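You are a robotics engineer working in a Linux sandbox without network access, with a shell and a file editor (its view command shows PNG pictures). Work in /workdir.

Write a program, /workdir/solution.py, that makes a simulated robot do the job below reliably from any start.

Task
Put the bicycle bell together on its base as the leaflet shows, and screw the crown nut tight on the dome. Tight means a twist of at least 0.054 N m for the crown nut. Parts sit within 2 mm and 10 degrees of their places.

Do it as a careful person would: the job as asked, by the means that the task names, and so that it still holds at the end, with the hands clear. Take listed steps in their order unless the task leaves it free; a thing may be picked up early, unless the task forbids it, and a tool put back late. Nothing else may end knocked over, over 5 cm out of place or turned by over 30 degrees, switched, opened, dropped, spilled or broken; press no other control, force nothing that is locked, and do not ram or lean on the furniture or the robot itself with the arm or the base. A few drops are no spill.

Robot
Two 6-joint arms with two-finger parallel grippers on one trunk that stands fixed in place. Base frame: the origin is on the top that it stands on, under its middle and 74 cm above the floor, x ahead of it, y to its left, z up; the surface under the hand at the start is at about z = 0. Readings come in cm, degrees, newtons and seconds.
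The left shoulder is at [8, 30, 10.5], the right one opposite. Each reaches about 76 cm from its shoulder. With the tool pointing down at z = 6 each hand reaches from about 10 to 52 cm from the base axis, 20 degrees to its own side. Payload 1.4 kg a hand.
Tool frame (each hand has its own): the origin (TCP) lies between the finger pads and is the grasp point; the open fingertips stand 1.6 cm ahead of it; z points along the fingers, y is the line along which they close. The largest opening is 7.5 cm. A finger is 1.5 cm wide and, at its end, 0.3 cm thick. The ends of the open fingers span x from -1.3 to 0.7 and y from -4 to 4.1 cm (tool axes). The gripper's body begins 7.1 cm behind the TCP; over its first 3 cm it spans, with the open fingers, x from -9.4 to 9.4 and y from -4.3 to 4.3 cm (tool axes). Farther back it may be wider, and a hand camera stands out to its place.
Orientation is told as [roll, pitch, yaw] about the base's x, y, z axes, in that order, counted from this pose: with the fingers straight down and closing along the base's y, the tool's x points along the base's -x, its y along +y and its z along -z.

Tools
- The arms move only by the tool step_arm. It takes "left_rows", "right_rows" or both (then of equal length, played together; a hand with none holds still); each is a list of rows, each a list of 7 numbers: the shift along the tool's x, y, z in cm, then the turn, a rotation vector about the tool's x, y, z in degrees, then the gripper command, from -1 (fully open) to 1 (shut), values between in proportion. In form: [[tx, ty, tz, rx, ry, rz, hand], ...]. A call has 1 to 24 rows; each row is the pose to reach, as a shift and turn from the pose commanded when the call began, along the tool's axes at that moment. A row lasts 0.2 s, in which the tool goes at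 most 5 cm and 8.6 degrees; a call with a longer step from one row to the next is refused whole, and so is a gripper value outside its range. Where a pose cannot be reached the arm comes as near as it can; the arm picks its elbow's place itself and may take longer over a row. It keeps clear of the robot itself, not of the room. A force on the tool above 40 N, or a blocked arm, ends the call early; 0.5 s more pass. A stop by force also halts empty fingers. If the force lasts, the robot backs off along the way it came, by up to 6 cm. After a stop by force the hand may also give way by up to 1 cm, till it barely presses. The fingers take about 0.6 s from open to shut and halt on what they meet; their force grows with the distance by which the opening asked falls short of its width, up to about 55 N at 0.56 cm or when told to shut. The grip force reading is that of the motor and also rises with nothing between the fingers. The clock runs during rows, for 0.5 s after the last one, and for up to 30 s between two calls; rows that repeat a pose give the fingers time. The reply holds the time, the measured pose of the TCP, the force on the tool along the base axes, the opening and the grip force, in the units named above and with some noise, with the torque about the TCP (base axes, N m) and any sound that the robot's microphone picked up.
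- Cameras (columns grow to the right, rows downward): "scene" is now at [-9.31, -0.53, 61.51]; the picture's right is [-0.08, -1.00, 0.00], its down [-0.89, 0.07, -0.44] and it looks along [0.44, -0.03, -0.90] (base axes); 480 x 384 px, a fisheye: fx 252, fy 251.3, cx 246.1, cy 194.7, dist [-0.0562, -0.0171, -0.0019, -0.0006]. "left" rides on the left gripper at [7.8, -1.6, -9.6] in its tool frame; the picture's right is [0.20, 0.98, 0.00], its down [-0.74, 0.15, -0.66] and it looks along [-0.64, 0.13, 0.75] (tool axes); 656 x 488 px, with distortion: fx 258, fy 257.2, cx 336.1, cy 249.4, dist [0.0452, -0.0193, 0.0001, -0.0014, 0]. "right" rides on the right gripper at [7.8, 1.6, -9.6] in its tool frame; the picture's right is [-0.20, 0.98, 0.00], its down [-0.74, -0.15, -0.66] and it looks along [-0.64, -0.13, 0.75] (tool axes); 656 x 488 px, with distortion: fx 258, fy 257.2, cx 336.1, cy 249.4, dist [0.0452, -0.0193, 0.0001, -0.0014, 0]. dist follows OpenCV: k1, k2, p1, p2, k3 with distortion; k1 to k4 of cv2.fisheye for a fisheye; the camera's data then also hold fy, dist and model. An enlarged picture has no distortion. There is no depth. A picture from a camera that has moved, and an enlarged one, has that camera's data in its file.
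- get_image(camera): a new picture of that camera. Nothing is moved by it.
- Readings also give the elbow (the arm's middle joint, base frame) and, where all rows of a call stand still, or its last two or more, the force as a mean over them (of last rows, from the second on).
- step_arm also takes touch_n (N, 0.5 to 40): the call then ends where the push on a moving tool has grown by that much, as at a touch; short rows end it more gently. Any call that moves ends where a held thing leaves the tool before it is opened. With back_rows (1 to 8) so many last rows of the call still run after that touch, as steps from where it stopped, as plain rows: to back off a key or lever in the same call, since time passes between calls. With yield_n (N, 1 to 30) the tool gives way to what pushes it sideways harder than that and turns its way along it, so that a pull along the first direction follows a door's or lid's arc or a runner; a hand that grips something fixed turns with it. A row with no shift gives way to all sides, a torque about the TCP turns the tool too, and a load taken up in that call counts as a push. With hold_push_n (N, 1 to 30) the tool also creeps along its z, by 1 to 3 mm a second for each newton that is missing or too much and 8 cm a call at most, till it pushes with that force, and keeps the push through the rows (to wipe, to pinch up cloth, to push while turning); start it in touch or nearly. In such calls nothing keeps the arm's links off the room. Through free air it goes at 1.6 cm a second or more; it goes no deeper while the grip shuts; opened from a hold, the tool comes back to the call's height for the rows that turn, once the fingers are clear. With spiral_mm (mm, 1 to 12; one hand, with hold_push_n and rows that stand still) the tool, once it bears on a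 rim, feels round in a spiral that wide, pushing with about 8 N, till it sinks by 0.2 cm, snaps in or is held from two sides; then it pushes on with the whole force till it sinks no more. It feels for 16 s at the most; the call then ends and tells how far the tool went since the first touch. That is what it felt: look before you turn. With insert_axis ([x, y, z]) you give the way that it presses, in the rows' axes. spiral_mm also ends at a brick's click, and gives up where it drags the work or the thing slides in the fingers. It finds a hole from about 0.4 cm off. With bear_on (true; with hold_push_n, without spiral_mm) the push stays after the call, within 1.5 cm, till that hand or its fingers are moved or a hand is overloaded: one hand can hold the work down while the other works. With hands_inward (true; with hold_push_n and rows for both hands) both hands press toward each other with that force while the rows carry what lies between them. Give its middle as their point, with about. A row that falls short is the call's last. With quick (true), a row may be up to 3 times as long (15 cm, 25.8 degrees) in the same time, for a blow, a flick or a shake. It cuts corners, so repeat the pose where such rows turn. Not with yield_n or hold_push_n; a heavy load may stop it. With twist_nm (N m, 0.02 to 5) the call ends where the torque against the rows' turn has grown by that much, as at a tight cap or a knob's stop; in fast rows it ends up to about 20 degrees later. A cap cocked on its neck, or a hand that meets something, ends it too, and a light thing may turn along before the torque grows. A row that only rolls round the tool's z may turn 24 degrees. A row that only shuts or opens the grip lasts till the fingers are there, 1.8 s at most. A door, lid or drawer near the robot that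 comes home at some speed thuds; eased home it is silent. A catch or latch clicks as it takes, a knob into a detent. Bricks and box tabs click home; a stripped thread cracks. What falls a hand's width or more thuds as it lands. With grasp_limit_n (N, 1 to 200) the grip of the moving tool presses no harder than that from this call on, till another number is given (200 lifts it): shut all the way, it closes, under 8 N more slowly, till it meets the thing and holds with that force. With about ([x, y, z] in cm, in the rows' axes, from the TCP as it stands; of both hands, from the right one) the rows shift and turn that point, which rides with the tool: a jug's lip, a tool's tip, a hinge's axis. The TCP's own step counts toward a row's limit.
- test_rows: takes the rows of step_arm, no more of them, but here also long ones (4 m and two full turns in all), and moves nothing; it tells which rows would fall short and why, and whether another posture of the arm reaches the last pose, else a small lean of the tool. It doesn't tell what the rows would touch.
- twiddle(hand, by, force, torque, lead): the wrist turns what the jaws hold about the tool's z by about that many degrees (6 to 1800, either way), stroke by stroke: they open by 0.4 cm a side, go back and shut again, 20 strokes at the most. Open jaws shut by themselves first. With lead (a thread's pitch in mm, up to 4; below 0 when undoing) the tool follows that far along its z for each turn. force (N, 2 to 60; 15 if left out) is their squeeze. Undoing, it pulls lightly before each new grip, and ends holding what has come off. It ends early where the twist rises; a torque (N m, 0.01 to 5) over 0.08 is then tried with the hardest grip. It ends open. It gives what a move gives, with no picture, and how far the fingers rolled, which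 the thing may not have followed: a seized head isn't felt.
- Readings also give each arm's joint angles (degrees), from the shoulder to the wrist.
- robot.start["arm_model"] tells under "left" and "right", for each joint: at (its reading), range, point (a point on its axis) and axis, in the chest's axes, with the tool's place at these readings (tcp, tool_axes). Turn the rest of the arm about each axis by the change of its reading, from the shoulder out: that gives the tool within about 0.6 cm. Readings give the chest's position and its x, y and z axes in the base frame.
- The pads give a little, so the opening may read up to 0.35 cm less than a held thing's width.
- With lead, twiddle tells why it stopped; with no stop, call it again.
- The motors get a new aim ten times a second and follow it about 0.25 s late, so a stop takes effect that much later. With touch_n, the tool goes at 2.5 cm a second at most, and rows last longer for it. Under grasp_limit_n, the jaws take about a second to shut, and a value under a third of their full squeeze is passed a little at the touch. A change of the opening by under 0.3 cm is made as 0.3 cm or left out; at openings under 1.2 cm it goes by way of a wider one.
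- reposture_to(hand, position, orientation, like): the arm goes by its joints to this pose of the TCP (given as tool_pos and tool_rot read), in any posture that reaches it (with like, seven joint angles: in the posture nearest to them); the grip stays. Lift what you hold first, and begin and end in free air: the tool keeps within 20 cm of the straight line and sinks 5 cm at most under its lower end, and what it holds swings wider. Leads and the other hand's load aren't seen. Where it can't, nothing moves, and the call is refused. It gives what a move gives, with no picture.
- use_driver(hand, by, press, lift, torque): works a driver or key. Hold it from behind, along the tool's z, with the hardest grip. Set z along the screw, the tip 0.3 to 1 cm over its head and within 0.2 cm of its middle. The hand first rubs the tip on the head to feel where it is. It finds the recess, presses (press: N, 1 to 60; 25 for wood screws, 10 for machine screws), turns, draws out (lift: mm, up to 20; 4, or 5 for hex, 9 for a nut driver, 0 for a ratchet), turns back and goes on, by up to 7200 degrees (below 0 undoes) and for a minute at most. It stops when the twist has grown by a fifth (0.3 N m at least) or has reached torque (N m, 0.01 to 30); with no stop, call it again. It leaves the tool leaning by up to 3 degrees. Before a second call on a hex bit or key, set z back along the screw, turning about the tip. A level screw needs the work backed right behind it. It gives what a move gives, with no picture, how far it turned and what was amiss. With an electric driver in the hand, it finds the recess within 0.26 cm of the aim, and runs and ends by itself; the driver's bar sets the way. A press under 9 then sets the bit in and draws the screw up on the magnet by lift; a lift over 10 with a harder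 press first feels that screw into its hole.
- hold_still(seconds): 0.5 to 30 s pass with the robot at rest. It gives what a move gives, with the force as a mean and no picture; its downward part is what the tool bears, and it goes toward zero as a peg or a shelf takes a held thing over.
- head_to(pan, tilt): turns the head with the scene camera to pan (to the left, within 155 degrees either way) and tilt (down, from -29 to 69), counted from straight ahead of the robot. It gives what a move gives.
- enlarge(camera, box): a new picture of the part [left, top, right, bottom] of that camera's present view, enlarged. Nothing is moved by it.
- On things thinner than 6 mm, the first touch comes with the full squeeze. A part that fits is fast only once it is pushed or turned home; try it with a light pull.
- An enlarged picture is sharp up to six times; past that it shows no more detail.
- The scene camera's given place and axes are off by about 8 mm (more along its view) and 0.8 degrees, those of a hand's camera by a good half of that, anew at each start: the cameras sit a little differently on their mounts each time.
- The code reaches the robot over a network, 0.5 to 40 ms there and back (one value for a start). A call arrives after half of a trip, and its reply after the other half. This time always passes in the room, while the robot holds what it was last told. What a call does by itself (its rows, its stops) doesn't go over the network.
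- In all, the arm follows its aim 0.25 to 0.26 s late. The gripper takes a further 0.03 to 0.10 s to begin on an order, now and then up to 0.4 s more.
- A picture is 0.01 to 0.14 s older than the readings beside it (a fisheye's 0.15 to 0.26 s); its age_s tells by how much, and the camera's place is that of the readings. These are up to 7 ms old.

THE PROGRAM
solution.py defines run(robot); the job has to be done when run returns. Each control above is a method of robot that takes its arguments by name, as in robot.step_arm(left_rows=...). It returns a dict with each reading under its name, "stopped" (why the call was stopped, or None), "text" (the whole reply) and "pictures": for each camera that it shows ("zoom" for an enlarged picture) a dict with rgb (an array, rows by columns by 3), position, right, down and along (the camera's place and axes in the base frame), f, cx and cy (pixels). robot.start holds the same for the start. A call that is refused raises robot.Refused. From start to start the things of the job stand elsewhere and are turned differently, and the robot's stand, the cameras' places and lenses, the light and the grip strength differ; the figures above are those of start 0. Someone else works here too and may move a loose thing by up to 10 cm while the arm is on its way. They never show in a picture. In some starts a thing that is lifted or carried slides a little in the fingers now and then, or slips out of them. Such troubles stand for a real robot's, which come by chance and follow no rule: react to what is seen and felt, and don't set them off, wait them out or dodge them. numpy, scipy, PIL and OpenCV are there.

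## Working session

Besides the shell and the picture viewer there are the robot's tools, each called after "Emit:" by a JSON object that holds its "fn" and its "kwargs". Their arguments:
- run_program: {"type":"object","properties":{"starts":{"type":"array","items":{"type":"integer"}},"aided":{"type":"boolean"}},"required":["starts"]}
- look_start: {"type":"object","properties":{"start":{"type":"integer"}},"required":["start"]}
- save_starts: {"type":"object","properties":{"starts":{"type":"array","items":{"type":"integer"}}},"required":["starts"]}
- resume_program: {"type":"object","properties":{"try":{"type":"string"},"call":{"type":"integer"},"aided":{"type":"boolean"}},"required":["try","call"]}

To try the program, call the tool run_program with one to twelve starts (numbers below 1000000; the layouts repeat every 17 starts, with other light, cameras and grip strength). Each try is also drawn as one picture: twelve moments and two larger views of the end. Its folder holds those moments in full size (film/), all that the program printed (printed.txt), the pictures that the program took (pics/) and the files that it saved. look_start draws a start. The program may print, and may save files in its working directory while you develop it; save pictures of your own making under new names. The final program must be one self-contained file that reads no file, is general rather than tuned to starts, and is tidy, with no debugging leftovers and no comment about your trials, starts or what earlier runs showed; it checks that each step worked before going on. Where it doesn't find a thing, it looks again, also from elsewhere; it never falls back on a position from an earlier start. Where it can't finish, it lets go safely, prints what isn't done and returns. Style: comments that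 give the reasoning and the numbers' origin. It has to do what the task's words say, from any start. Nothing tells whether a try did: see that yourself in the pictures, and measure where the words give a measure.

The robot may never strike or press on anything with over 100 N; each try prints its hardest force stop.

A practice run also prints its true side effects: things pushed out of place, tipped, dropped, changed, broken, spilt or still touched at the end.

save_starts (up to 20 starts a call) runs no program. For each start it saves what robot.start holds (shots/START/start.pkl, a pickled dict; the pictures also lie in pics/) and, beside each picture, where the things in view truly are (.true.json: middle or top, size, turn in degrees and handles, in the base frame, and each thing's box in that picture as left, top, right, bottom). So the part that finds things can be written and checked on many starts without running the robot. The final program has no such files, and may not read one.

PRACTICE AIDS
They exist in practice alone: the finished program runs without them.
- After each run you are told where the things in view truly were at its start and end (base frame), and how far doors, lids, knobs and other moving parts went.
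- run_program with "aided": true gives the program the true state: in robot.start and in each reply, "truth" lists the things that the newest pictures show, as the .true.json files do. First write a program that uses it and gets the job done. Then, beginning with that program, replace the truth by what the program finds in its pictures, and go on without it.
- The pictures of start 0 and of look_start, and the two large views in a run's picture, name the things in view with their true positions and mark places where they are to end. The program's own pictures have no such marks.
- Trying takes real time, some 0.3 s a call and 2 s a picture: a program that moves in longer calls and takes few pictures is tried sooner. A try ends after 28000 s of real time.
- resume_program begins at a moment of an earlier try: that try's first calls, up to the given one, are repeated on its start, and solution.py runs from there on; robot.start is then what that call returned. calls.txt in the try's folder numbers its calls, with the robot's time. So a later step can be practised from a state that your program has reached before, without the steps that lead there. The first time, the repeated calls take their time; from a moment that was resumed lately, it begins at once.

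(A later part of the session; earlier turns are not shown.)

```bash
cd /workdir; cat src/40_arm.py src/50_room.py
```

```text
# ----------------------------------------------------------------------------------------------
# The arms: their kinematics, what their readings get wrong, and their moves.
# ----------------------------------------------------------------------------------------------

class Trouble(Exception):
    """A step didn't work out."""


class NoWay(Trouble):
    """A hand can't get somewhere, and hasn't tried."""


class Lost(Trouble):
    """A part is nowhere to be seen."""


class Chain:
    """An arm's joints as robot.start gives them. Its methods work on many poses at once."""

    def __init__(self, start, side):
        model, chest = start["arm_model"][side], pose(start["chest position"], np.transpose(start["chest axes"]))
        self.used = used = norm(model["axis"], axis=1) > 0.5
        self.rest, self.limits = np.array(model["at"])[used], np.array(model["range"])[used]
        self.points = apply(chest, np.array(model["point"])[used])
        self.axes = unit(np.array(model["axis"])[used] @ chest[:3, :3].T)
        self.tool = chest @ pose(model["tcp"], Rotation.from_matrix(np.transpose(model["tool_axes"])).as_matrix())
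        self.crosses = np.cross(np.eye(3), self.axes[:, None])

    def forward(self, angles):
        """The tool's poses, and a point on each joint's axis and that axis."""
        turns = np.radians(np.atleast_2d(angles) - self.rest)[..., None, None]
        spins = np.eye(3) + np.sin(turns) * self.crosses + (1 - np.cos(turns)) * (self.crosses @ self.crosses)
        T, points, axes = np.tile(np.eye(4), (len(turns), 1, 1)), [], []
        for spin, point, axis in zip(spins.swapaxes(0, 1), self.points, self.axes):
            points.append(T[:, :3, :3] @ point + T[:, :3, 3])
            axes.append(T[:, :3, :3] @ axis)
            T[:, :3, :3] = T[:, :3, :3] @ spin
            T[:, :3, 3] = points[-1] - T[:, :3, :3] @ point
        return T @ self.tool, np.stack(points, 1), np.stack(axes, 1)

    def guess(self, poses):
        """The first and the last joint are nearly upright, so they follow the bearing and the yaw."""
        angles = np.tile(self.rest, (len(poses), 1))
        swing = np.degrees(np.arctan2(*(poses[:, :2, 3] - self.points[0, :2]).T[::-1]))
        angles[:, 0] += swing
        angles[:, -1] += wrap(swing - yaw_of(poses @ inv(self.tool)))
        return angles

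    def inverse(self, poses, near=None):
        """Joint angles in the posture of the start, by Newton's method; NaN where there are none."""
        poses = np.reshape(poses, (-1, 4, 4))
        angles, busy = self.guess(poses) if near is None else near.copy(), np.arange(len(poses))
        for _ in range(25):
            T, points, axes = self.forward(angles[busy])
            turn = Rotation.from_matrix(poses[busy, :3, :3] @ T[:, :3, :3].swapaxes(1, 2)).as_rotvec()
            miss = np.c_[poses[busy, :3, 3] - T[:, :3, 3], 10 * turn]
            J = np.concatenate([np.cross(axes, T[:, None, :3, 3] - points), 10 * axes], 2)
            step = np.linalg.solve(J @ J.swapaxes(1, 2) + 1e-3 * np.eye(6), J @ miss[..., None])[..., 0]
            angles[busy] += np.degrees(step * 0.4 / np.maximum(np.abs(step).max(1, keepdims=True), 0.4))
            busy = busy[norm(miss, axis=1) > 1e-2]
            if not len(busy):
                break
        angles[busy] = np.nan
        return self.rest + wrap(angles - self.rest)

    def leeway(self, angles):
        """The degrees that the tightest joint has left."""
        return np.nan_to_num(np.minimum(angles - self.limits[:, 0], self.limits[:, 1] - angles).min(-1), nan=-99)


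class Arm:
    """One arm. Poses given to it and told by it are true ones, unless they are called readings or aims.

    The readings' errors are learnt by a Kalman filter from every sight of the bell's base. Its state
    holds an offset for each joint, a shift and turn of the whole arm, one of the hand, and the play
    of the joints, which is forgotten as the arm moves. With their spreads as below, that tells the
    hand's place to about 0.5 mm and 0.15 degrees.
    """

    SPREAD = np.array([0.5, 0.5, 0.7, 3.0, 1.5, 2.0, 2.0, 1.5, 0.3, 0.8, 0.6, 2.0,
                       0.1, 0.1, 0.2, 0.4, 0.4, 0.4, 0.06, 0.06, 0.04, 0.15, 0.15, 0.15])
    PLAY = slice(18, 24)

    def __init__(self, robot, side):
        self.robot, self.side, self.chain = robot, side, Chain(robot.start, side)
        self.state, self.covariance = np.zeros(24), np.diag(self.SPREAD ** 2)
        self.lens, self.cast = robot.start["pictures"][side], np.zeros(2)
        self.outward = np.sign(self.chain.points[0, 1])
        self.angles = None
        self.read(robot.start)
        self.aim, self.opening = self.reading, 7.5
        self.mount = inv(self.reading) @ camera_pose(self.lens)

    def read(self, reply):
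        turn = Rotation.from_euler("xyz", reply[self.side + "_tool_rot"], degrees=True).as_matrix()
        self.reading = pose(reply[self.side + "_tool_pos"], turn @ FINGERS_DOWN)
        self.width, self.force = reply[self.side + "_gripper_width"], np.array(reply[self.side + "_ft_force"])
        self.twist = -self.reading[:3, 2] @ reply[self.side + "_ft_torque"]
        # The pose is told more finely than the joints' angles are.
        coarse = np.array([reply[self.side + "_joint angles"]], float)[:, self.chain.used]
        before, self.angles = self.angles, self.chain.inverse(self.reading, coarse)[0]
        if before is not None:
            kept = np.ones(24)
            kept[self.PLAY] = np.exp(-norm(self.angles - before) / 8.0)
            self.state *= kept
            self.covariance = self.covariance * np.outer(kept, kept) + np.diag(self.SPREAD ** 2 * (1 - kept ** 2))

    def ends(self, state):
        """The errors of the whole arm and of the hand, as poses."""
        shoulder = self.chain.points[0]
        return (pose(shoulder + state[6:9] + state[18:21], state[9:12]) @ pose(-shoulder),
                pose(state[12:15], state[15:18] + state[21:24]))

    def poses_at(self, angles, state=None):
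        state = self.state if state is None else state
        whole, hand = self.ends(state)
        return whole @ self.chain.forward(angles + state[:6])[0] @ hand

    def angles_for(self, poses):
        whole, hand = self.ends(self.state)
        return self.chain.inverse(inv(whole) @ np.array(poses) @ inv(hand)) - self.state[:6]

    def leeway(self, angles):
        """The degrees that the tightest joint has left: its motor, and its link, which is known 1 degree less well."""
        leeway = self.chain.leeway(angles)
        k = np.nonzero(leeway > 0)[0]
        if len(k):
            links = self.chain.inverse(self.poses_at(angles[k]), angles[k])
            leeway[k] = np.minimum(leeway[k], self.chain.leeway(links) - 1.0)
        return leeway

    @property
    def tool(self):
        return self.poses_at(self.angles)[0]

    def solid(self, angles=None):
        """The hand and, roughly, the links."""
        angles = self.angles if angles is None else angles
        joints = self.chain.forward(angles)[1][0]
        solid = (fingers(self.width) + block(*BODY[0]) + block(*BODY[1])).at(self.poses_at(angles)[0])
        for start, end in zip(joints[:4], joints[1:5]):
            solid += tube(start, end, ARM_RADIUS)
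        return solid.mute()

    def doubt(self, shift, yaw):
        """Allows for the base, which poses are counted from, to have moved on the table by about that much."""
        self.covariance[[6, 7, 11], [6, 7, 11]] += np.square([shift, shift, yaw])

    def learn(self, T, fit):
        """Takes in that a thing whose pose is T seemed to be at fit.T."""
        seen = inv(self.tool) @ fit.T
        for _ in range(2):
            def miss(state):
                return offset(T, self.poses_at(self.angles, state)[0] @ seen)
            H = np.stack([miss(self.state + step) - miss(self.state) for step in np.eye(24) * 0.01], 1) / 0.01
            gain = self.covariance @ H.T @ inv(H @ self.covariance @ H.T + 2 * fit.covariance)
            self.state = self.state - gain @ miss(self.state)
            self.covariance = self.covariance - gain @ H @ self.covariance

    def look(self, point, span):
        picture = enlarged(self.robot, self.side, self.lens, self.tool @ self.mount, self.cast, point, span)
        if picture is None:
            raise Trouble(f"{np.round(point)} is out of the {self.side} camera's view")
        return picture

    def wide_view(self):
        data = self.robot.enlarge(camera=self.side, box=[0, 0, *self.lens["rgb"].shape[1::-1]])["pictures"]["zoom"]
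        return Picture(data, self.tool @ self.mount, self.cast)

    def aim_for(self, T):
        aim = self.chain.forward(self.angles_for(T))[0][0]
        if np.isnan(aim).any():
            raise NoWay(f"the {self.side} hand can't reach {np.round(T[:3, 3], 1)}")
        return aim

    def send(self, control, aims, **options):
        """Hands aims to one of the robot's controls, as rows."""
        grip, rows, turn = float(np.clip(1 - self.opening / 3.75, -1, 1)), [], np.zeros(3)
        for aim in aims:
            way = offset(self.aim, aim)
            # Past 180 degrees the turn has to go on growing, or the robot takes it the other way round.
            turn = min(way[3:], way[3:] - 360 * unit(way[3:]), key=lambda option: norm(option - turn))
            rows.append([*map(float, way[:3]), *map(float, turn), grip])
        try:
            return control(**{self.side + "_rows": rows}, **options)
        except self.robot.Refused as refusal:
            raise Trouble(f"a move was refused: {refusal}") from None

    def shortfall(self, aims):
        """The robot's own word on why the arm wouldn't get through the aims; empty if it would."""
        text = self.send(self.robot.test_rows, aims[::-(len(aims) // 24 + 1)][::-1])["text"]
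        note("oracle", text)
        return text if "fall short" in text else ""

    def play(self, aims, opening=None, **options):
        """Sends the motors through the aims, one a row."""
        self.opening = self.opening if opening is None else opening
        for first in range(0, len(aims), 24):
            reply = self.send(self.robot.step_arm, aims[first:first + 24], **options)
            self.read(reply)
            self.aim = aims[first:first + 24][-1]
            if reply["stopped"] or "out of reach" in reply["text"]:
                note("stopped", reply["text"])
                self.aim = self.reading
                raise Trouble(f"the {self.side} hand stopped short ({reply['stopped'] or 'out of reach'})")

    def path(self, corners, pace=3.0):
        """Aims that lead straight, in joint angles, from corner to corner, by about `pace` cm a row at the most."""
        aims, here = [], self.chain.inverse(self.aim, self.angles[None])[0]
        for corner in corners:
            fine = self.chain.forward(np.linspace(here, corner, 9))[0]
            steps = np.array([offset(a, b) for a, b in zip(fine, fine[1:])])
            # A row may go 5 cm and 8.6 degrees; 2 degrees count as 1 cm.
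            rows = int(8 * max(norm(steps[:, :3], axis=1).max(), norm(steps[:, 3:], axis=1).max() / 2) / pace) + 1
            aims += list(self.chain.forward(np.linspace(here, corner, rows + 1)[1:])[0])
            here = corner
        return aims + aims[-1:]

    def swing(self, aims):
        """A move through free air, where the hand comes to rest within 0.2 cm and 0.8 degrees of its aim.

        If it is a little further off, the robot has trimmed the aim; if it is much further, it has met something.
        """
        self.play(aims)
        lag = offset(self.reading, self.aim)
        note("lag", lag)
        if norm(lag[:3]) > 2.0:
            self.aim = self.reading
            raise Trouble(f"the {self.side} hand was held up on its way")
        self.aim = self.reading @ pose(np.clip(lag[:3], -0.2, 0.2), np.clip(lag[3:], -0.8, 0.8))

    def glide(self, aim, pace=2.0):
        """A short move to an aim, straight in the room."""
        way = offset(self.aim, aim)
        rows = int(max(norm(way[:3]), norm(way[3:]) / 2) / pace) + 1
        self.play([self.aim @ pose(way[:3] * k / rows, way[3:] * k / rows) for k in range(1, rows + 1)] + [aim])

    def nudge(self, shift, turn=(0, 0, 0), pivot=None, pace=2.0):
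        """Moves the hand by so much, along and about the room's axes.

        The hand's lag behind its aim is kept, as friction needs it, but no more of it than makes about
        6 N: the arm gives 1 mm for 2 N downward and for 0.7 N sideways.
        """
        tool, lag = self.tool, self.aim[:3, 3] - self.reading[:3, 3]
        goal = shifted(swung(tool, tool[:3, 3] if pivot is None else pivot, turn), shift)
        aim = self.aim_for(goal) @ inv(self.reading) @ self.aim
        self.glide(shifted(aim, np.clip(lag, (-0.6, -0.6, -0.3), (0.6, 0.6, 1.5)) - lag), pace)

    def settle(self, T, point, tolerance=0.03, pace=2.0):
        """Moves until the tool's `point` is where pose T has it; friction leaves each move about 1 mm off."""
        for attempt in range(6):
            here = apply(self.tool, point)
            miss, turn = apply(T, point) - here, rotvec(T[:3, :3] @ self.tool[:3, :3].T)
            if norm(miss) < tolerance and norm(turn) < 0.6:
                break
            self.nudge(miss * (1.0 if attempt == 0 else 0.7), turn * (norm(turn) > 0.4), here, pace)

    @property
    def pressing(self):
        """Whether something holds the hand above its aim; friction alone does so by up to 0.17 cm."""
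        return self.reading[2, 3] - self.aim[2, 3] > 0.22

    def ease(self):
        """Takes the load off fingertips that bear on something. Else one of them sticks, and shutting moves the hand."""
        if self.pressing:
            self.glide(shifted(self.reading, 0.14 * UP))

    def open_to(self, opening):
        self.play([self.aim] * 3, min(opening, 7.5))

    def grasp(self, force):
        self.play([self.aim] * 3, 0.0, grasp_limit_n=force)


# ----------------------------------------------------------------------------------------------
# What stands in the way, and how far a hand keeps from it.
# ----------------------------------------------------------------------------------------------


def outside(*beyond):
    """The distance from a convex body, given how far a point lies beyond each of its faces."""
    beyond = np.stack(beyond)
    return np.sqrt((np.maximum(beyond, 0) ** 2).sum(0)) + np.minimum(beyond.max(0), 0)


def box_gap(points, low, high):
    return outside(*np.moveaxis(np.maximum(low - points, points - high), -1, 0))


def hand_gap(points, narrow, wide, slot=3.0):
    """The distance of points, in the tool's axes, from a hand whose fingers move between two openings.

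    Only what comes no deeper than `slot` between the fingers counts as clear of them.
    """
    x, y, z = np.moveaxis(points, -1, 0)
    back, inner, outer = (np.interp(z, FINGER[:, 0], FINGER[:, k]) for k in (1, 2, 3))
    # The fingers' ends are said to reach x = 0.7; the factors allow for the slant of the back and outer faces.
    finger = outside(z - TIP, FINGER[0, 0] - z, x - 0.7, 0.75 * (back - x), 0.95 * (np.abs(y) - wide / 2 - outer),
                     np.minimum(narrow / 2 + inner - np.abs(y), z - TIP + slot))
    return np.minimum(finger, np.minimum(*(box_gap(points, *box) for box in BODY.astype(points.dtype))))


def hand_corners(tools, wide):
    """The corners of the fingers and of the gripper's body, for each pose."""
    ends = np.array([(x, y * side, z) for z, back, _, y in FINGER[[1, -3, -2, -1]] for x in (back, FRONT) for side in (1, -1)])
    ends = ends + np.broadcast_to(wide, len(tools))[:, None, None] * np.sign(ends) * (0, 0.5, 0)
    body = np.broadcast_to([corner for box in BODY for corner in product(*box.T)], (len(tools), 16, 3))
    corners = np.concatenate([ends, body], 1)
    # What lies far from the fingertips is less closely known, and counts as 0.5 cm lower.
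    return corners @ tools[:, :3, :3].swapaxes(1, 2) + tools[:, None, :3, 3] - 0.5 * (corners[..., 2:] < -3) * UP


def in_axes_of(poses, points):
    return ((points - poses[:, None, :3, 3]) @ poses[:, :3, :3]).astype(np.float32)


def link_gaps(arm, angles, points):
    """How far the forearm and wrist keep from the points, for each set of joint angles."""
    joints = arm.chain.forward(angles)[1]
    spots = np.concatenate([joints[:, 2:5], (joints[:, 2:3] + joints[:, 3:4]) / 2], 1)
    return cKDTree(thinned(points, 1.5)).query(spots)[0].min(1) - ARM_RADIUS


class Room:
    """The things around the hands, each as a cloud of points."""

    def __init__(self):
        self.clouds = {"mast": MAST.dots(1.0)}
        self.board = self.bell = None

    def floor(self, points, inset=0.0):
        """The height of the board or the table under each point."""
        on_board = (np.abs(apply(inv(self.board), points)[..., :2]) < BOARD_HALF - inset).all(-1)
        return np.where(on_board, BOARD_TOP - TABLE_TOP, 0.0)

    def bearer(self, points, inset=0.0):
        """The same, with the board's pegs and the base's plinth."""
        heights, on_board = self.floor(points, inset), apply(inv(self.board), points)[..., :2]
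        for x, y, radius, top in PEGS:
            heights += top * (norm(on_board - (x, y), axis=-1) < radius - inset / 6)
        on_plinth = (np.abs(apply(inv(self.bell), points)[..., :2]) < PLINTH[:2] - inset).all(-1)
        return np.where(on_plinth, PLINTH[2] - TABLE_TOP, heights)

    def grounded(self, part, T, eye):
        """The pose, slid along the line of sight to the nearest place where something bears the part.

        One picture tells little about distance. Things count as 0.3 cm smaller than they are, so that a
        part which lies against them isn't taken to lie on them.
        """
        shifts = np.outer(np.arange(-2.0, 2.0, 0.04), unit(apply(T, part.middle) - eye))
        points = apply(T, part.dots[::2]) + shifts[:, None]
        free = (points[..., 2] - self.bearer(points, 0.3)).min(1)
        borne = shifts[(free >= 0) & (free < 0.04)]
        return shifted(T, borne[norm(borne, axis=1).argmin()]) if len(borne) else T

    def leanings(self, part, T):
        """The turns from pose T that let the part's centre sink the lowest, there or 0.6 cm to any side; and none."""
        centre = apply(T, part.dots.mean(0))
        turns = np.array([(*turn, 0) for lean in range(4, 37, 3) for turn in circle(lean)] + [(0, 0, 0)])
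        dots = (apply(T, thinned(part.dots, 0.25)) - centre) @ Rotation.from_rotvec(-turns, degrees=True).as_matrix()
        found = [turns[-1]]
        for shift in np.r_[[(0, 0)], circle(0.3, n=6), circle(0.6, n=6)]:
            heights = (self.bearer(dots + centre + np.r_[shift, 0]) - dots[..., 2]).max(1)
            if norm(turns[heights.argmin()] - found, axis=1).min() > 6:
                found.append(turns[heights.argmin()])
        return found

    def cloud(self, without=None):
        return np.concatenate([points for name, points in self.clouds.items() if name != without])

    def headroom(self, tools, wide):
        """How far the hand's lowest corner is above the floor, for each pose."""
        corners = hand_corners(tools, wide)
        return (corners[..., 2] - self.floor(corners)).min(1)

    def gaps(self, tools, narrow, wide, without=None):
        """For poses that lie close together, how far the fingers keep from all things; the body keeps 0.5 cm more."""
        tips = tools[:, :3, 3] + TIP * tools[:, :3, 2]
        points = self.cloud(without)
        points = points[points[:, 2] > tips[:, 2].min() - 1.0]
        far = norm(points - tips.mean(0), axis=1)
        points = np.concatenate([points[far < 4.5], thinned(points[far < 24], 0.8)])
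        narrow, wide = (np.broadcast_to(w, len(tools))[:, None].astype(np.float32) for w in (narrow, wide))
        gaps = []
        for k in range(0, len(tools), 50):
            seen = in_axes_of(tools[k:k + 50], points)
            gap = hand_gap(seen, narrow[k:k + 50], wide[k:k + 50]) - np.clip(-0.25 * (seen[..., 2] + 3), 0, 0.5)
            gaps.append(gap.min(1, initial=9.0))
        return np.concatenate(gaps)

    def clearance(self, arm, angles, load=None):
        """The least distance of hand, load and arm from all things, for each set of joint angles."""
        tools = arm.poses_at(angles)
        gaps = np.minimum(self.headroom(tools, arm.width), link_gaps(arm, angles, self.cloud()))
        points = thinned(self.cloud(load and load.part.name), 0.5)
        for k, tool in enumerate(tools):
            seen = apply(inv(tool), points[norm(points - tool[:3, 3], axis=1) < 23])
            gaps[k] = hand_gap(seen, arm.width, max(arm.width, arm.opening)).min(initial=gaps[k])
            if load:
                dots = load.part.dots
                gaps[k] = box_gap(apply(inv(load.held), seen), dots.min(0), dots.max(0)).min(initial=gaps[k])
        return gaps

    def path_gap(self, arm, corners, load=None):
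        """By how much straight lines in joint angles keep further from all things than the 1.2 cm they should."""
        angles = np.concatenate([np.linspace(a, b, int(np.abs(b - a).max() / 1.5) + 3)
                                 for a, b in zip(corners, corners[1:])])
        gaps = self.clearance(arm, angles, load)
        # Where the path begins or ends close to something, it only has to come no closer.
        way = np.r_[0, np.cumsum(norm(np.diff(arm.poses_at(angles)[:, :3, 3], axis=0), axis=1))]
        wanted = np.minimum(1.2, np.minimum(gaps[0] - 0.15 + 0.2 * way, gaps[-1] - 0.15 + 0.2 * (way[-1] - way)))
        return (gaps - wanted).min()
```

```bash
cd /workdir; cat src/55_plan.py
```

```text
# ----------------------------------------------------------------------------------------------
# Choosing a hand, a grip and a way.
# ----------------------------------------------------------------------------------------------

MOST_LEAN = 43.0  # beyond that, the gripper's body comes lower than its fingertips


class Hold:
    """A way to hold a part: `held` is its pose in the tool's axes, `start` and `goal` are its poses before and after.

    `play` is how much wider than the part the fingers are as they come down around it.
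    """

    def __init__(self, arm, part, grip, start, goal, merit):
        self.arm, self.part, self.start, self.goal, self.merit = arm, part, start, goal, merit
        self.held, self.width, self.play = inv(part.grips[grip]), part.widths[grip], TAKE_PLAY

    @property
    def tool(self):
        """The tool's pose for taking the part."""
        return self.start @ inv(self.held)

    @property
    def place(self):
        return self.arm.tool @ self.held

    @property
    def firm(self):
        """Whether the opening is that of the part; the pads give by about 0.1 cm."""
        return abs(self.arm.width + 0.1 - self.width) < 0.32

    def found_at(self, T):
        """Takes in a new sight of the part: the hand follows its place and heading, but not the less certain lean."""
        spot = apply(inv(self.held), TIP * UP)
        before, now = apply(self.start, spot), apply(T, spot)
        tool = shifted(swung(self.tool, before, rotvec(T @ inv(self.start)) * UP), now - before)
        self.start, self.held = T, inv(tool) @ T


def rate_tools(room, arm, part, tools, widths, play, lift, most_lean=MOST_LEAN, slack=0.0):
    """How good each pose of the tool is for taking or leaving the part; -inf where it can't be had.

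    The hand has to reach that pose and one `lift` above it. With `slack`, the fingers may brush things.
    """
    merits, lean = np.full(len(tools), -np.inf), angle_between(tools[:, :3, 2], -UP)
    k = np.nonzero(lean < most_lean)[0]
    k = k[room.headroom(tools[k], widths[k] + play) > 0.03 - slack]
    if not len(k):
        return merits
    angles = arm.angles_for(tools[k])
    leeway = np.minimum(arm.leeway(angles), arm.leeway(arm.angles_for(shifted(tools[k], UP * lift))))
    k, angles, leeway = (values[leeway > 1.5] for values in (k, angles, leeway))
    if not len(k):
        return merits
    # The fingertips may come close to what lies below them, but should keep off what lies beside them.
    low, beside, above = (room.gaps(shifted(tools[k], UP * h), widths[k], widths[k] + play, part.name)
                          for h in (0, 0.25, 1.2))
    low, beside = np.minimum(low, room.headroom(tools[k], widths[k] + play)), np.minimum(beside, above)
    merit = 4.0 * (np.minimum(beside, 0.25) + np.minimum(low, 0)) + 0.04 * np.minimum(leeway, 12) - 0.015 * lean[k]
    # The wrist should have room left to roll either way.
    merit -= 0.01 * np.maximum(np.abs(angles[:, -1] - arm.chain.limits[-1].mean()) - 70, 0)
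    # The hand's own camera should see its fingertips.
    sightlines = np.linspace(TIP * UP, arm.mount[:3, 3], 14)[3:] @ tools[k, :3, :3].swapaxes(1, 2) + tools[k, None, :3, 3]
    merit -= 1.5 * (cKDTree(room.cloud(part.name)).query(sightlines)[0].min(1) < 0.5)
    free = (np.minimum(low, beside - 0.02) > 0.02 - slack) & (link_gaps(arm, angles, room.cloud()) > 0)
    merits[k] = np.where(free, merit, -np.inf)
    return merits


def rate_grips(room, arm, part, poses, usable, play, lift, slack=0.0):
    """The same for each usable grip of the part, in each of its poses."""
    merits = np.full((len(part.grips), len(poses)), -np.inf)
    tools = (poses[None] @ part.grips[usable, None]).reshape(-1, 4, 4)
    widths = np.repeat(part.widths[usable], len(poses))
    merits[usable] = rate_tools(room, arm, part, tools, widths, play, lift, slack=slack).reshape(-1, len(poses))
    return merits


class Picks:
    """All the ways in which the hands can take a part from where it lies."""

    def __init__(self, room, arms, part, start, play=TAKE_PLAY, slack=0.0):
        self.room, self.part, self.starts, self.play = room, part, start @ part.spins, play
        usable = np.ones(len(part.grips), bool)
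        self.merits = {arm: rate_grips(room, arm, part, self.starts, usable, play, 1.5, slack) for arm in arms}
        self.shunned = {arm: np.zeros(self.merits[arm].shape, bool) for arm in arms}

    def shun(self, arm, tool, for_good=False):
        """Makes the ways within 1.5 cm and 25 degrees of one that has failed count less; the second time, not at all."""
        D = inv(tool) @ self.starts[None] @ self.part.grips[:, None]
        like = (norm(D[..., :3, 3], axis=-1) < 1.5) & (np.einsum("...ii", D) > 2 + 2 * np.cos(np.radians(25)))
        self.merits[arm][like] -= np.where(self.shunned[arm][like] | for_good, np.inf, 1.0)
        self.shunned[arm] |= like

    def best(self, holds):
        """The best of the holds, with as much play as there is room for; or None."""
        hold = max((hold for hold in holds if hold.merit > -np.inf), key=lambda hold: hold.merit, default=None)
        if hold:
            plays = np.linspace(self.play, 1.4, 4)
            tools, wide = np.array([shifted(hold.tool, 0.25 * UP)] * 4), hold.width + plays
            gaps = np.minimum(self.room.gaps(tools, hold.width, wide, self.part.name), self.room.headroom(tools, wide))
            hold.play = plays[gaps >= min(gaps[0], 0.25)].max()
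        return hold

    def for_goal(self, goal, lift, usable=True):
        """The best way to bring the part to that pose with one grip, or None."""
        part, goals, holds = self.part, goal @ self.part.spins, []
        for arm, taking in self.merits.items():
            putting = rate_grips(self.room, arm, part, goals, (taking.max(1) > -np.inf) & usable, RELEASE_PLAY, lift)
            # With the fingers closing along x, the other hand's camera sees between them from the side.
            putting += 0.3 * np.abs(part.grips[:, :3, 1] @ goals[:, 0, :3].T)
            merits = taking.max(1) + putting.max(1) - part.flaws
            k = merits.argmax()
            holds.append(Hold(arm, part, k, self.starts[taking[k].argmax()], goals[putting[k].argmax()], merits[k]))
        return self.best(holds)

    def for_turning(self):
        """The best way to take the part so as to lay it down again, upright or nearer to that; or None."""
        holds, lean = [], angle_between(self.part.grips[:, :3, 2], -UP)
        for arm, taking in self.merits.items():
            merits = taking.max(1) - self.part.flaws - 0.01 * lean - 0.1 * np.maximum(lean - MOST_LEAN, 0)
            k = merits.argmax()
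            holds.append(Hold(arm, self.part, k, self.starts[taking[k].argmax()], None, merits[k]))
        return self.best(holds)


def free_spots(room, part):
    """Up to four level places with room around them, near the middle of both hands' reach."""
    spots = np.array(list(product(np.arange(16, 40, 2.0), np.arange(-24, 25, 2.0), [0.0])))
    around = spots[:, None] + at_height(circle(part.size / 2 + 1.5, n=8), 0)
    floors = room.floor(around)
    spots[:, 2] = floors[:, 0]
    things = room.cloud(part.name)
    free = cKDTree(things[things[:, 2] < 12, :2]).query(spots[:, :2])[0] - part.size / 2
    merits = np.where((np.ptp(floors, axis=1) == 0) & (free > 1.5), np.minimum(free, 5), -np.inf)
    # The gripper's body, which passes at about the base's height, needs 12 cm around the post to turn freely.
    merits += 0.5 * np.minimum(norm((spots - room.bell[:3, 3])[:, :2], axis=1), 12) - 0.2 * norm(spots[:, :2] - (28, 0), axis=1)
    chosen = []
    while len(chosen) < 4 and merits.max() > -np.inf:
        chosen.append(spots[merits.argmax()])
        merits[norm(spots - chosen[-1], axis=1) < 7] = -np.inf
    return chosen


def put_downs(room, hold):
    """Poses of the tool for laying a held part down, as upright as the hand can turn it. The best one comes first."""
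    arm, part, tool = hold.arm, hold.part, inv(hold.held)
    # Over the last 25 degrees a part falls upright by itself. If more are left, the hand leans further,
    # which lets the part drop by up to 4 cm; it then tips onto another face.
    lean = angle_between(tool[:3, 2], -UP)
    most = 37.0 if lean < 37 + 25 else 55.0
    tool = pose(turn=unit(turn_between(tool[:3, 2], -UP)) * max(lean - most, 0)) @ tool
    dots = apply(tool @ hold.held, part.dots)
    low = min(dots[:, 2].min(), hand_corners(tool[None], hold.width + RELEASE_PLAY)[..., 2].min())
    tool = shifted(tool, -np.r_[dots.mean(0)[:2], low - 0.15])
    tools = np.array([level(*spot, yaw) @ tool for spot in free_spots(room, part) for yaw in range(0, 360, 20)])
    merits = np.concatenate([rate_tools(room, arm, part, batch, np.full(18, hold.width), RELEASE_PLAY, 1.5, most + 1)
                             for batch in tools.reshape(-1, 18, 4, 4)] or [[]])
    return [tools[k] for k in np.argsort(-merits, kind="stable") if merits[k] > -np.inf]


def within_reach(arm, T):
    """Joint angles for the pose, leaning the fingers outward about their tips as far as the wrist's limit asks."""
    tip = apply(T, TIP * UP)
    axis = unit(np.cross(tip - arm.chain.points[0], UP))
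    angles = arm.angles_for([pose(tip, axis * lean) @ pose(-tip) @ T for lean in np.arange(0, 40, 1.5)])
    good = arm.leeway(angles) > 1.0
    if not good.any():
        raise NoWay(f"the {arm.side} hand can't reach {np.round(tip, 1)}")
    return angles[good.argmax()]


def raised(arm, angles, height):
    """The posture with the shoulder turned up until the TCP is at that height; that never hits the wrist's limit."""
    options = angles - np.outer(np.arange(0, 60, 1.0), np.eye(6)[1])
    high = arm.poses_at(options)[:, 2, 3] >= height
    return options[high.argmax() if high.any() else -1]


def free_ways(room, arm, goal, load=None):
    """Free ways to the goal posture, as corners in joint angles: straight, or over and before the things between."""
    here = arm.angles
    if room.path_gap(arm, [here, goal], load) > 0:
        yield [goal]
    for aside, back, height in product((0, 3), (0, 5, 12), (7, 10, 13, 16, 20)):
        ends, tops = [], []
        try:
            for T in arm.poses_at([here, goal]):
                # A hand under the cup or the lever has to move aside as it rises.
                T = shifted(T, UP * np.clip(height - T[2, 3], 0, 7) + aside * unit((T - room.bell)[:3, 3] * (1, 1, 0)))
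                # The leaflet stands behind everything else, so a way nearer to the robot passes it.
                nearer = (-np.clip(T[0, 3] - 22, 0, back), 0, 0)
                ends.append(within_reach(arm, T))
                tops.append(raised(arm, within_reach(arm, shifted(T, nearer)), height))
        except NoWay:
            continue
        way = [ends[0], *tops, ends[1], goal]
        if room.path_gap(arm, [here] + way, load) > 0:
            yield way
```

```bash
cd /workdir; sed -n 1,300p src/58_place.py
```

```text
# ----------------------------------------------------------------------------------------------
# Keeping track of where things are.
# ----------------------------------------------------------------------------------------------

def note(*words): pass


class Head:
    """The scene camera; `camera` is the best guess of its pose."""

    def __init__(self, robot):
        self.robot, self.lens, self.camera, self.cast = robot, None, None, np.zeros(2)

    def turn(self, pan, tilt):
        self.robot.head_to(pan=pan, tilt=tilt)
        self.lens = self.robot.get_image(camera="scene")["pictures"]["scene"]
        self.camera = camera_pose(self.lens)

    def look(self, point, span):
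        return enlarged(self.robot, "scene", self.lens, self.camera, self.cast, point, span)

    def overview(self):
        place, along = self.camera[:3, 3], self.camera[:3, 2]
        return self.look(place - along * place[2] / along[2], 32)


class Workplace:
    """The table as the cameras show it, and the hands' ways over it. All poses count from the base as first seen."""

    def __init__(self, robot):
        self.robot, self.room, self.parts, self.head = robot, Room(), kit(), Head(robot)
        self.arms = [Arm(robot, side) for side in ("left", "right")]
        self.bell, self.leaflet = None, None
        self.places, self.fitted = {}, []  # each part's last known pose; the parts that are in
        self.looks = {part: [] for part in self.parts}  # the directions from which each part has been inspected

    def other(self, arm):
        return self.arms[1 - self.arms.index(arm)]

    def set_bell(self, T):
        for part in self.fitted:
            self.set_place(part, T @ inv(self.bell) @ self.places[part])
        self.bell = self.room.bell = T
        dots = BASE.dots(0.12)
        self.room.clouds["base"] = apply(T, np.r_[dots[dots[:, 2] > -0.3], thinned(dots, 0.4)])

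    def set_place(self, part, T):
        self.places[part] = T
        self.room.clouds[part.name] = apply(T, part.dots)

    def claim(self, part, T):
        """Notes a part that has been seen from close by; another that was taken to be there is somewhere else."""
        for other in self.kin(part):
            if other in self.places and norm((self.places[other] - T)[:2, 3]) < 1.2:
                self.forget(other)
        self.set_place(part, T)

    def forget(self, part):
        self.places.pop(part, None)
        self.room.clouds.pop(part.name, None)

    def in_cup(self, point):
        x, y, z = apply(inv(self.bell), point)
        return np.hypot(x, y) < 4.5 and z > -1.0

    def kin(self, part):
        """The parts still to go in that are of this one's colour, and so may be mistaken for it; itself among them."""
        return [other for other in self.parts if other.colour is part.colour and other not in self.fitted or other is part]

    def loose_screens(self, near, without, reach=8.0):
        """The fingers, and the parts near a place, but for those named."""
        solid = fingers(self.arms[0].width).at(self.arms[0].tool) + fingers(self.arms[1].width).at(self.arms[1].tool)
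        for part, T in self.places.items():
            if part not in without and norm(T[:3, 3] - near) < reach:
                solid += part.solid.at(T)
        return solid

    def screens(self, near, *without):
        """What may hide a part at that place from a hand's camera."""
        solid = self.loose_screens(near, without) + BASE.at(self.bell)
        return solid if self.room.floor(near) else solid + SLAB.at(self.room.board)

    def all_screens(self, *without):
        solid = self.loose_screens(self.bell[:3, 3], without, np.inf) + BASE.at(self.bell)
        return solid if self.leaflet is None else solid + LEAFLET.at(self.leaflet)

    def landmark(self, broad):
        """What the cameras go by, in the base's frame: the base and, if `broad`, also the board, the lever and the dome."""
        solid = BASE + BOARD.at(inv(self.bell) @ self.room.board) if broad else BASE
        for part in self.fitted:
            shape = part.solid.at(inv(self.bell) @ self.places[part])
            solid += shape if broad and part in (self.parts[0], self.parts[-2]) else shape.mute()
        return solid

    def arm_screens(self):
        return self.arms[0].solid() + self.arms[1].solid()

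    # ---- moving about

    def travel(self, arm, goal, load=None):
        """Takes the first free way that the robot, which knows its own body best, has nothing against."""
        self.room.clouds["other arm"] = self.other(arm).solid().dots(1.5)
        try:
            paths = map(arm.path, islice(free_ways(self.room, arm, goal, load), 5))
            aims = next((aims for aims in paths if not arm.shortfall(aims)), None)
        finally:
            del self.room.clouds["other arm"]
        if aims is None:
            raise NoWay(f"the {arm.side} hand has no free way")
        arm.swing(aims)

    def park(self, arm):
        """Draws the hand back to beside its shoulder, where it hides nothing from the head."""
        home = arm.chain.inverse(hand_pose((24, 40 * arm.outward, 14)))[0]
        if np.abs(arm.angles - home).max() > 3:
            self.travel(arm, home)

    def viewpoints(self, arm, targets, offsets, screens, shunned):
        """Postures from which the hand's camera sees the targets, as (merit, joint angles, direction of view).

        The targets' middle is at one of the offsets in the tool's axes; the shunned directions count less.
        """
        point = targets.mean(0)
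        tools = np.array([hand_pose(point, yaw, pitch) @ pose(np.negative(spot))
                          for spot, pitch, yaw in product(offsets, (-8, -22, -36), range(-180, 180, 15))])
        tools = tools[angle_between(point - (tools @ arm.mount)[:, :3, 3], -UP) < 78]
        angles = arm.angles_for(tools)
        tools, angles = (values[arm.leeway(angles) > 2.5] for values in (tools, angles))
        if not len(tools):
            return []
        gaps = self.room.clearance(arm, angles)
        found = []
        for camera, posture, gap in zip((tools @ arm.mount)[gaps > 1.5], angles[gaps > 1.5], gaps[gaps > 1.5]):
            ray = point - camera[:3, 3]
            novelty = min([60.0] + [angle_between(ray, other) for other in shunned])
            merit = 3 * in_sight(camera, targets, screens).mean() + 0.1 * min(gap, 4) + 0.015 * novelty - 0.04 * norm(ray)
            # Steep views show most; the hand should look in from its own side, and not move further than it must.
            merit += -0.01 * angle_between(ray, -UP) - 0.3 * arm.outward * unit(ray)[1] - 0.002 * norm(posture - arm.angles)
            found.append((merit, posture, ray))
        return found

    def go_and_look(self, options):
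        """Takes up the best of the viewpoints, given as (merit, joint angles, direction, arm), that has a free way."""
        for _, posture, ray, arm in sorted(options, key=lambda option: -option[0])[:6]:
            try:
                arm.opening = 7.5
                self.travel(arm, posture)
                return arm, ray
            except NoWay:
                continue
        raise NoWay("no hand finds a place to look from")

    # ---- the base, and what the arms learn from it

    def find_base(self):
        """The base's pose as the head sees it, and the picture; its blue plinth is about 8 cm across."""
        wide, screens, best = self.head.overview(), self.arm_screens(), Fit(None)
        for _, pixel in patches(wide, BLUE, 8.0, screens)[:8]:
            x, y, _ = wide.ground(pixel, 3.0)
            # The base bears out some 3/4 of its edges; the leaflet's drawings of it, up to 1/2.
            picture = self.head.look((x, y, 3.0), 14) if best.support < 0.68 else None
            if picture is not None:
                guesses = [level(x, y, -TABLE_TOP, yaw) for yaw in range(-90, 91, 10)]
                fit = search([picture], BASE, guesses, flat(5), (2, 2, 1, 0.8, 0.8, 5), screens, rough=True)[0]
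                note("find base", "", fit, guesses[9], [picture], BASE, screens)
                fit.pictures, best = [picture], max(best, fit, key=lambda fit: fit.support)
        if best.support < 0.58:
            raise Trouble("the bell's base isn't to be seen")
        return best.T, best.pictures[0]

    def find_origin(self):
        """Where the head sees the foot of its own mast. The camera's errors put that up to 3 cm from the origin."""
        picture = self.head.look(4 * UP, 9)
        fit = search([picture], MAST, [np.eye(4)], flat(4), (2, 2, 0.7, 0.01, 0.01, 0.01))[0] if picture else Fit(None)
        note("origin", fit.support, picture and fit.T[:3, 3])
        return fit.T[:3, 3] * (1, 1, 0) if fit.support > 0.6 else np.zeros(3)

    def find_kit(self):
        """Finds base, board and leaflet. Base and board stand level on the table, which corrects the camera's pose."""
        base, close = self.find_base()
        wide, screens = self.head.overview(), self.arm_screens() + BASE.at(base)
        guesses = [base @ level(0, 0, 0, yaw) for yaw in range(-30, 31, 5)]
        board = search([wide], BOARD, guesses, flat(8), (2, 2, 0.3, 0.3, 0.3, 3), screens)[0]
        if board.support < 0.55:
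            raise Trouble("the board isn't to be seen")
        both = refine([close, wide], BASE + BOARD.at(inv(base) @ board.T), base, (2, 2, 1, 0.8, 0.8, 1))
        note("board", board.support, both, base, [wide], BOARD, screens)
        bell = level(*both.T[:2, 3], -TABLE_TOP, yaw_of(both.T))
        self.head.camera = bell @ inv(both.T) @ self.head.camera
        origin = self.find_origin()
        self.set_bell(shifted(bell, -origin))
        wide.camera = close.camera = self.head.camera = shifted(self.head.camera, -origin)
        board = refine([close, wide], BOARD, self.bell @ inv(base) @ board.T, (1, 1, 1, 1, 1, 2), screens).T
        self.room.board = level(*board[:2, 3], -TABLE_TOP, yaw_of(board))
        pegs = BOARD.dots(0.25)
        self.room.clouds["pegs"] = apply(self.room.board, pegs[pegs[:, 2] > BOARD_TOP + 0.1])
        self.head.cast = colour_cast(close, self.room.board)

        # The leaflet stands somewhere behind the board and about faces the robot.
        guesses = [level(self.bell[0, 3] + 20, self.bell[1, 3], 0, yaw) for yaw in range(-30, 31, 4)]
        guesses = [shifted(T, (dx, dy, 0)) for T in guesses for dx in (-6, 6) for dy in (-10, 10)]
        fit = search([wide], LEAFLET, guesses, np.diag((6, 10, 0))[:2], (3, 3, 0.2, 0.3, 1, 3), screens, tries=6)[0]
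        note("leaflet", "", fit, guesses[0], [wide], LEAFLET, screens)
        if fit.support < 0.65:
            raise Trouble("the leaflet, which the hands must keep clear of, isn't to be seen")
        self.leaflet = fit.T
        self.room.clouds["leaflet"] = apply(fit.T, LEAFLET.dots(1.0))

    def find_fingers(self, arm):
        """Learns where the camera sits on the hand, from the fingers in its picture."""
        arm.open_to(4.9)
        tool = arm.tool
        picture = arm.look(apply(tool, 0.6 * UP), 3.6)
        axes = picture.camera[:3, :3].T
        guesses = [shifted(tool, axes[2] * depth) for depth in (0, -0.6, 0.6, -1.2, 1.2)]
        fit = search([picture], fingers(arm.width), guesses, 1.5 * axes[:2], (0.5, 0.5, 0.5, 0.4, 0.15, 0.4))[0]
        note("fingers", arm.side, fit, tool, [picture], fingers(arm.width), None)
        if fit.support > 0.55:
            arm.mount = inv(fit.T) @ picture.camera
        return fit.support > 0.55

    def sight(self, arm, height=0.5, span=3.6, unsure=False, broad=False):
        """A picture of the base whose camera is placed by the base in it; the arm learns from it."""
        picture = arm.look(apply(self.bell, height * UP), span)
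        landmark, screens, fit = self.landmark(False), self.loose_screens(self.bell[:3, 3], self.fitted), Fit(self.bell)
        if broad:
            # The dome leaves too few of the base's edges to search by, so the arm has to be near the truth already.
            self.orient(arm)
            picture.camera, landmark = arm.tool @ arm.mount, self.landmark(True)
            fit = refine([picture], landmark, self.bell, (0.2, 0.2, 0.2, 0.4, 0.4, 0.4), screens, reaches=(12, 6, 3))
        elif not unsure:
            fit = search([picture], landmark, [self.bell], flat(0.5), (0.3, 0.3, 0.3, 0.5, 0.5, 0.5), screens, tries=1)[0]
        if fit.support < 0.65:
            # Readings may be 6 degrees off at first, which makes 4 cm; once learnt, the joints' play leaves 1.5 cm.
            guesses = [self.bell @ level(0, 0, z, yaw) for yaw in ((0, -5, 5) if unsure else (0,)) for z in (0, -1, 1)]
            wider = search([picture], landmark, guesses, flat(4.0 if unsure else 1.5), (2, 2, 2, 6, 6, 6), screens)[0]
            fit = fit.unless(refine([picture], landmark, wider.T, (2, 2, 2, 6, 6, 6), screens, reaches=(5, 3)))
        note("base", arm.side, fit, self.bell, [picture], landmark, screens, arm)
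        if fit.support < 0.58:
            raise Trouble(f"the {arm.side} camera doesn't find the base where it was")
        arm.learn(self.bell, fit)
        picture.camera = self.bell @ inv(fit.T) @ picture.camera
        return picture

    def orient(self, arm):
        """Lets the arm learn from whatever its camera sees of board and base, wherever it is."""
        picture, T = arm.wide_view(), pose(apply(arm.tool, TIP * UP))
        landmark = (self.landmark(True).at(self.bell) + LEAFLET.at(self.leaflet).mute()).at(inv(T))
        screens = self.loose_screens(T[:3, 3], self.fitted, np.inf) + PALM.at(arm.tool) + self.other(arm).solid()
        fit = refine([picture], landmark, T, (0.3, 0.3, 0.3, 0.6, 0.6, 0.6), screens, reaches=(10, 5, 3), count=300)
        miss = offset(T, fit.T)
        note("orient", arm.side, fit, T)
        # The arm is seldom off by half as much as this; a fit that is has taken one edge for another.
        if fit.support > 0.7 and fit.count > 80 and norm(miss[:3]) < 0.6 and norm(miss[3:]) < 1.4:
            # The board's edges are a little rounded, which limits what they can tell.
            fit.covariance += np.diag(np.square([0.02, 0.02, 0.02, 0.06, 0.06, 0.06]))
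            arm.learn(T, fit)

    def calibrate(self, arm):
        """Looks at the base from several sides, which shows what the arm's readings get wrong."""
        views = []
        for x, y, z, yaw, pitch in ((-4, 12, 17, -45, -20), (-9, 4, 16, 0, -15), (0, 10, 16, -90, -15), (-4, 5, 14, -30, -5),
                                    (-6, 8, 17, -20, -20), (-2, 14, 15, -70, -15)):
            T = hand_pose(self.bell[:3, 3] * (1, 1, 0) + (x, arm.outward * y, z), arm.outward * yaw, pitch)
            try:
                posture = within_reach(arm, T)
                if self.room.clearance(arm, posture[None])[0] < 1.0:
                    continue
                self.travel(arm, posture)
                arm.cast = colour_cast(self.sight(arm, -1.0, 7.0, unsure=True), self.room.board)
                views.append(arm.wide_view())
            except Trouble:
                continue
            if len(views) == 4:
                break
        if len(views) < 2:
            raise Trouble(f"the {arm.side} camera doesn't find the base")
        # The hand's camera tells more finely than the head's where the board lies.
        screens = self.all_screens() + fingers(arm.width).at(arm.tool)
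        self.room.board = refine(views, BOARD, self.room.board, (0.1, 0.1, 0.001, 0.001, 0.001, 0.3), screens, reaches=(5, 3)).T
        self.park(arm)

    def survey(self):
        for pan, tilt in ((0, 55), (20, 50), (-20, 50), (0, 45)):
            try:
                self.head.turn(pan, tilt)
                self.find_kit()
                break
            except Trouble as trouble:
                print(f"With the head at {pan}, {tilt}: {trouble}.")
        else:
            raise Trouble("the kit isn't to be seen")
        for arm in self.arms:
            self.park(arm)
        self.review()
        for arm in self.arms:
            # Dark fingers show badly against a shadow, but well against the board.
            for T in (None, hand_pose(self.bell[:3, 3] * (1, 1, 0) + (-6, arm.outward * 12, 17))):
```

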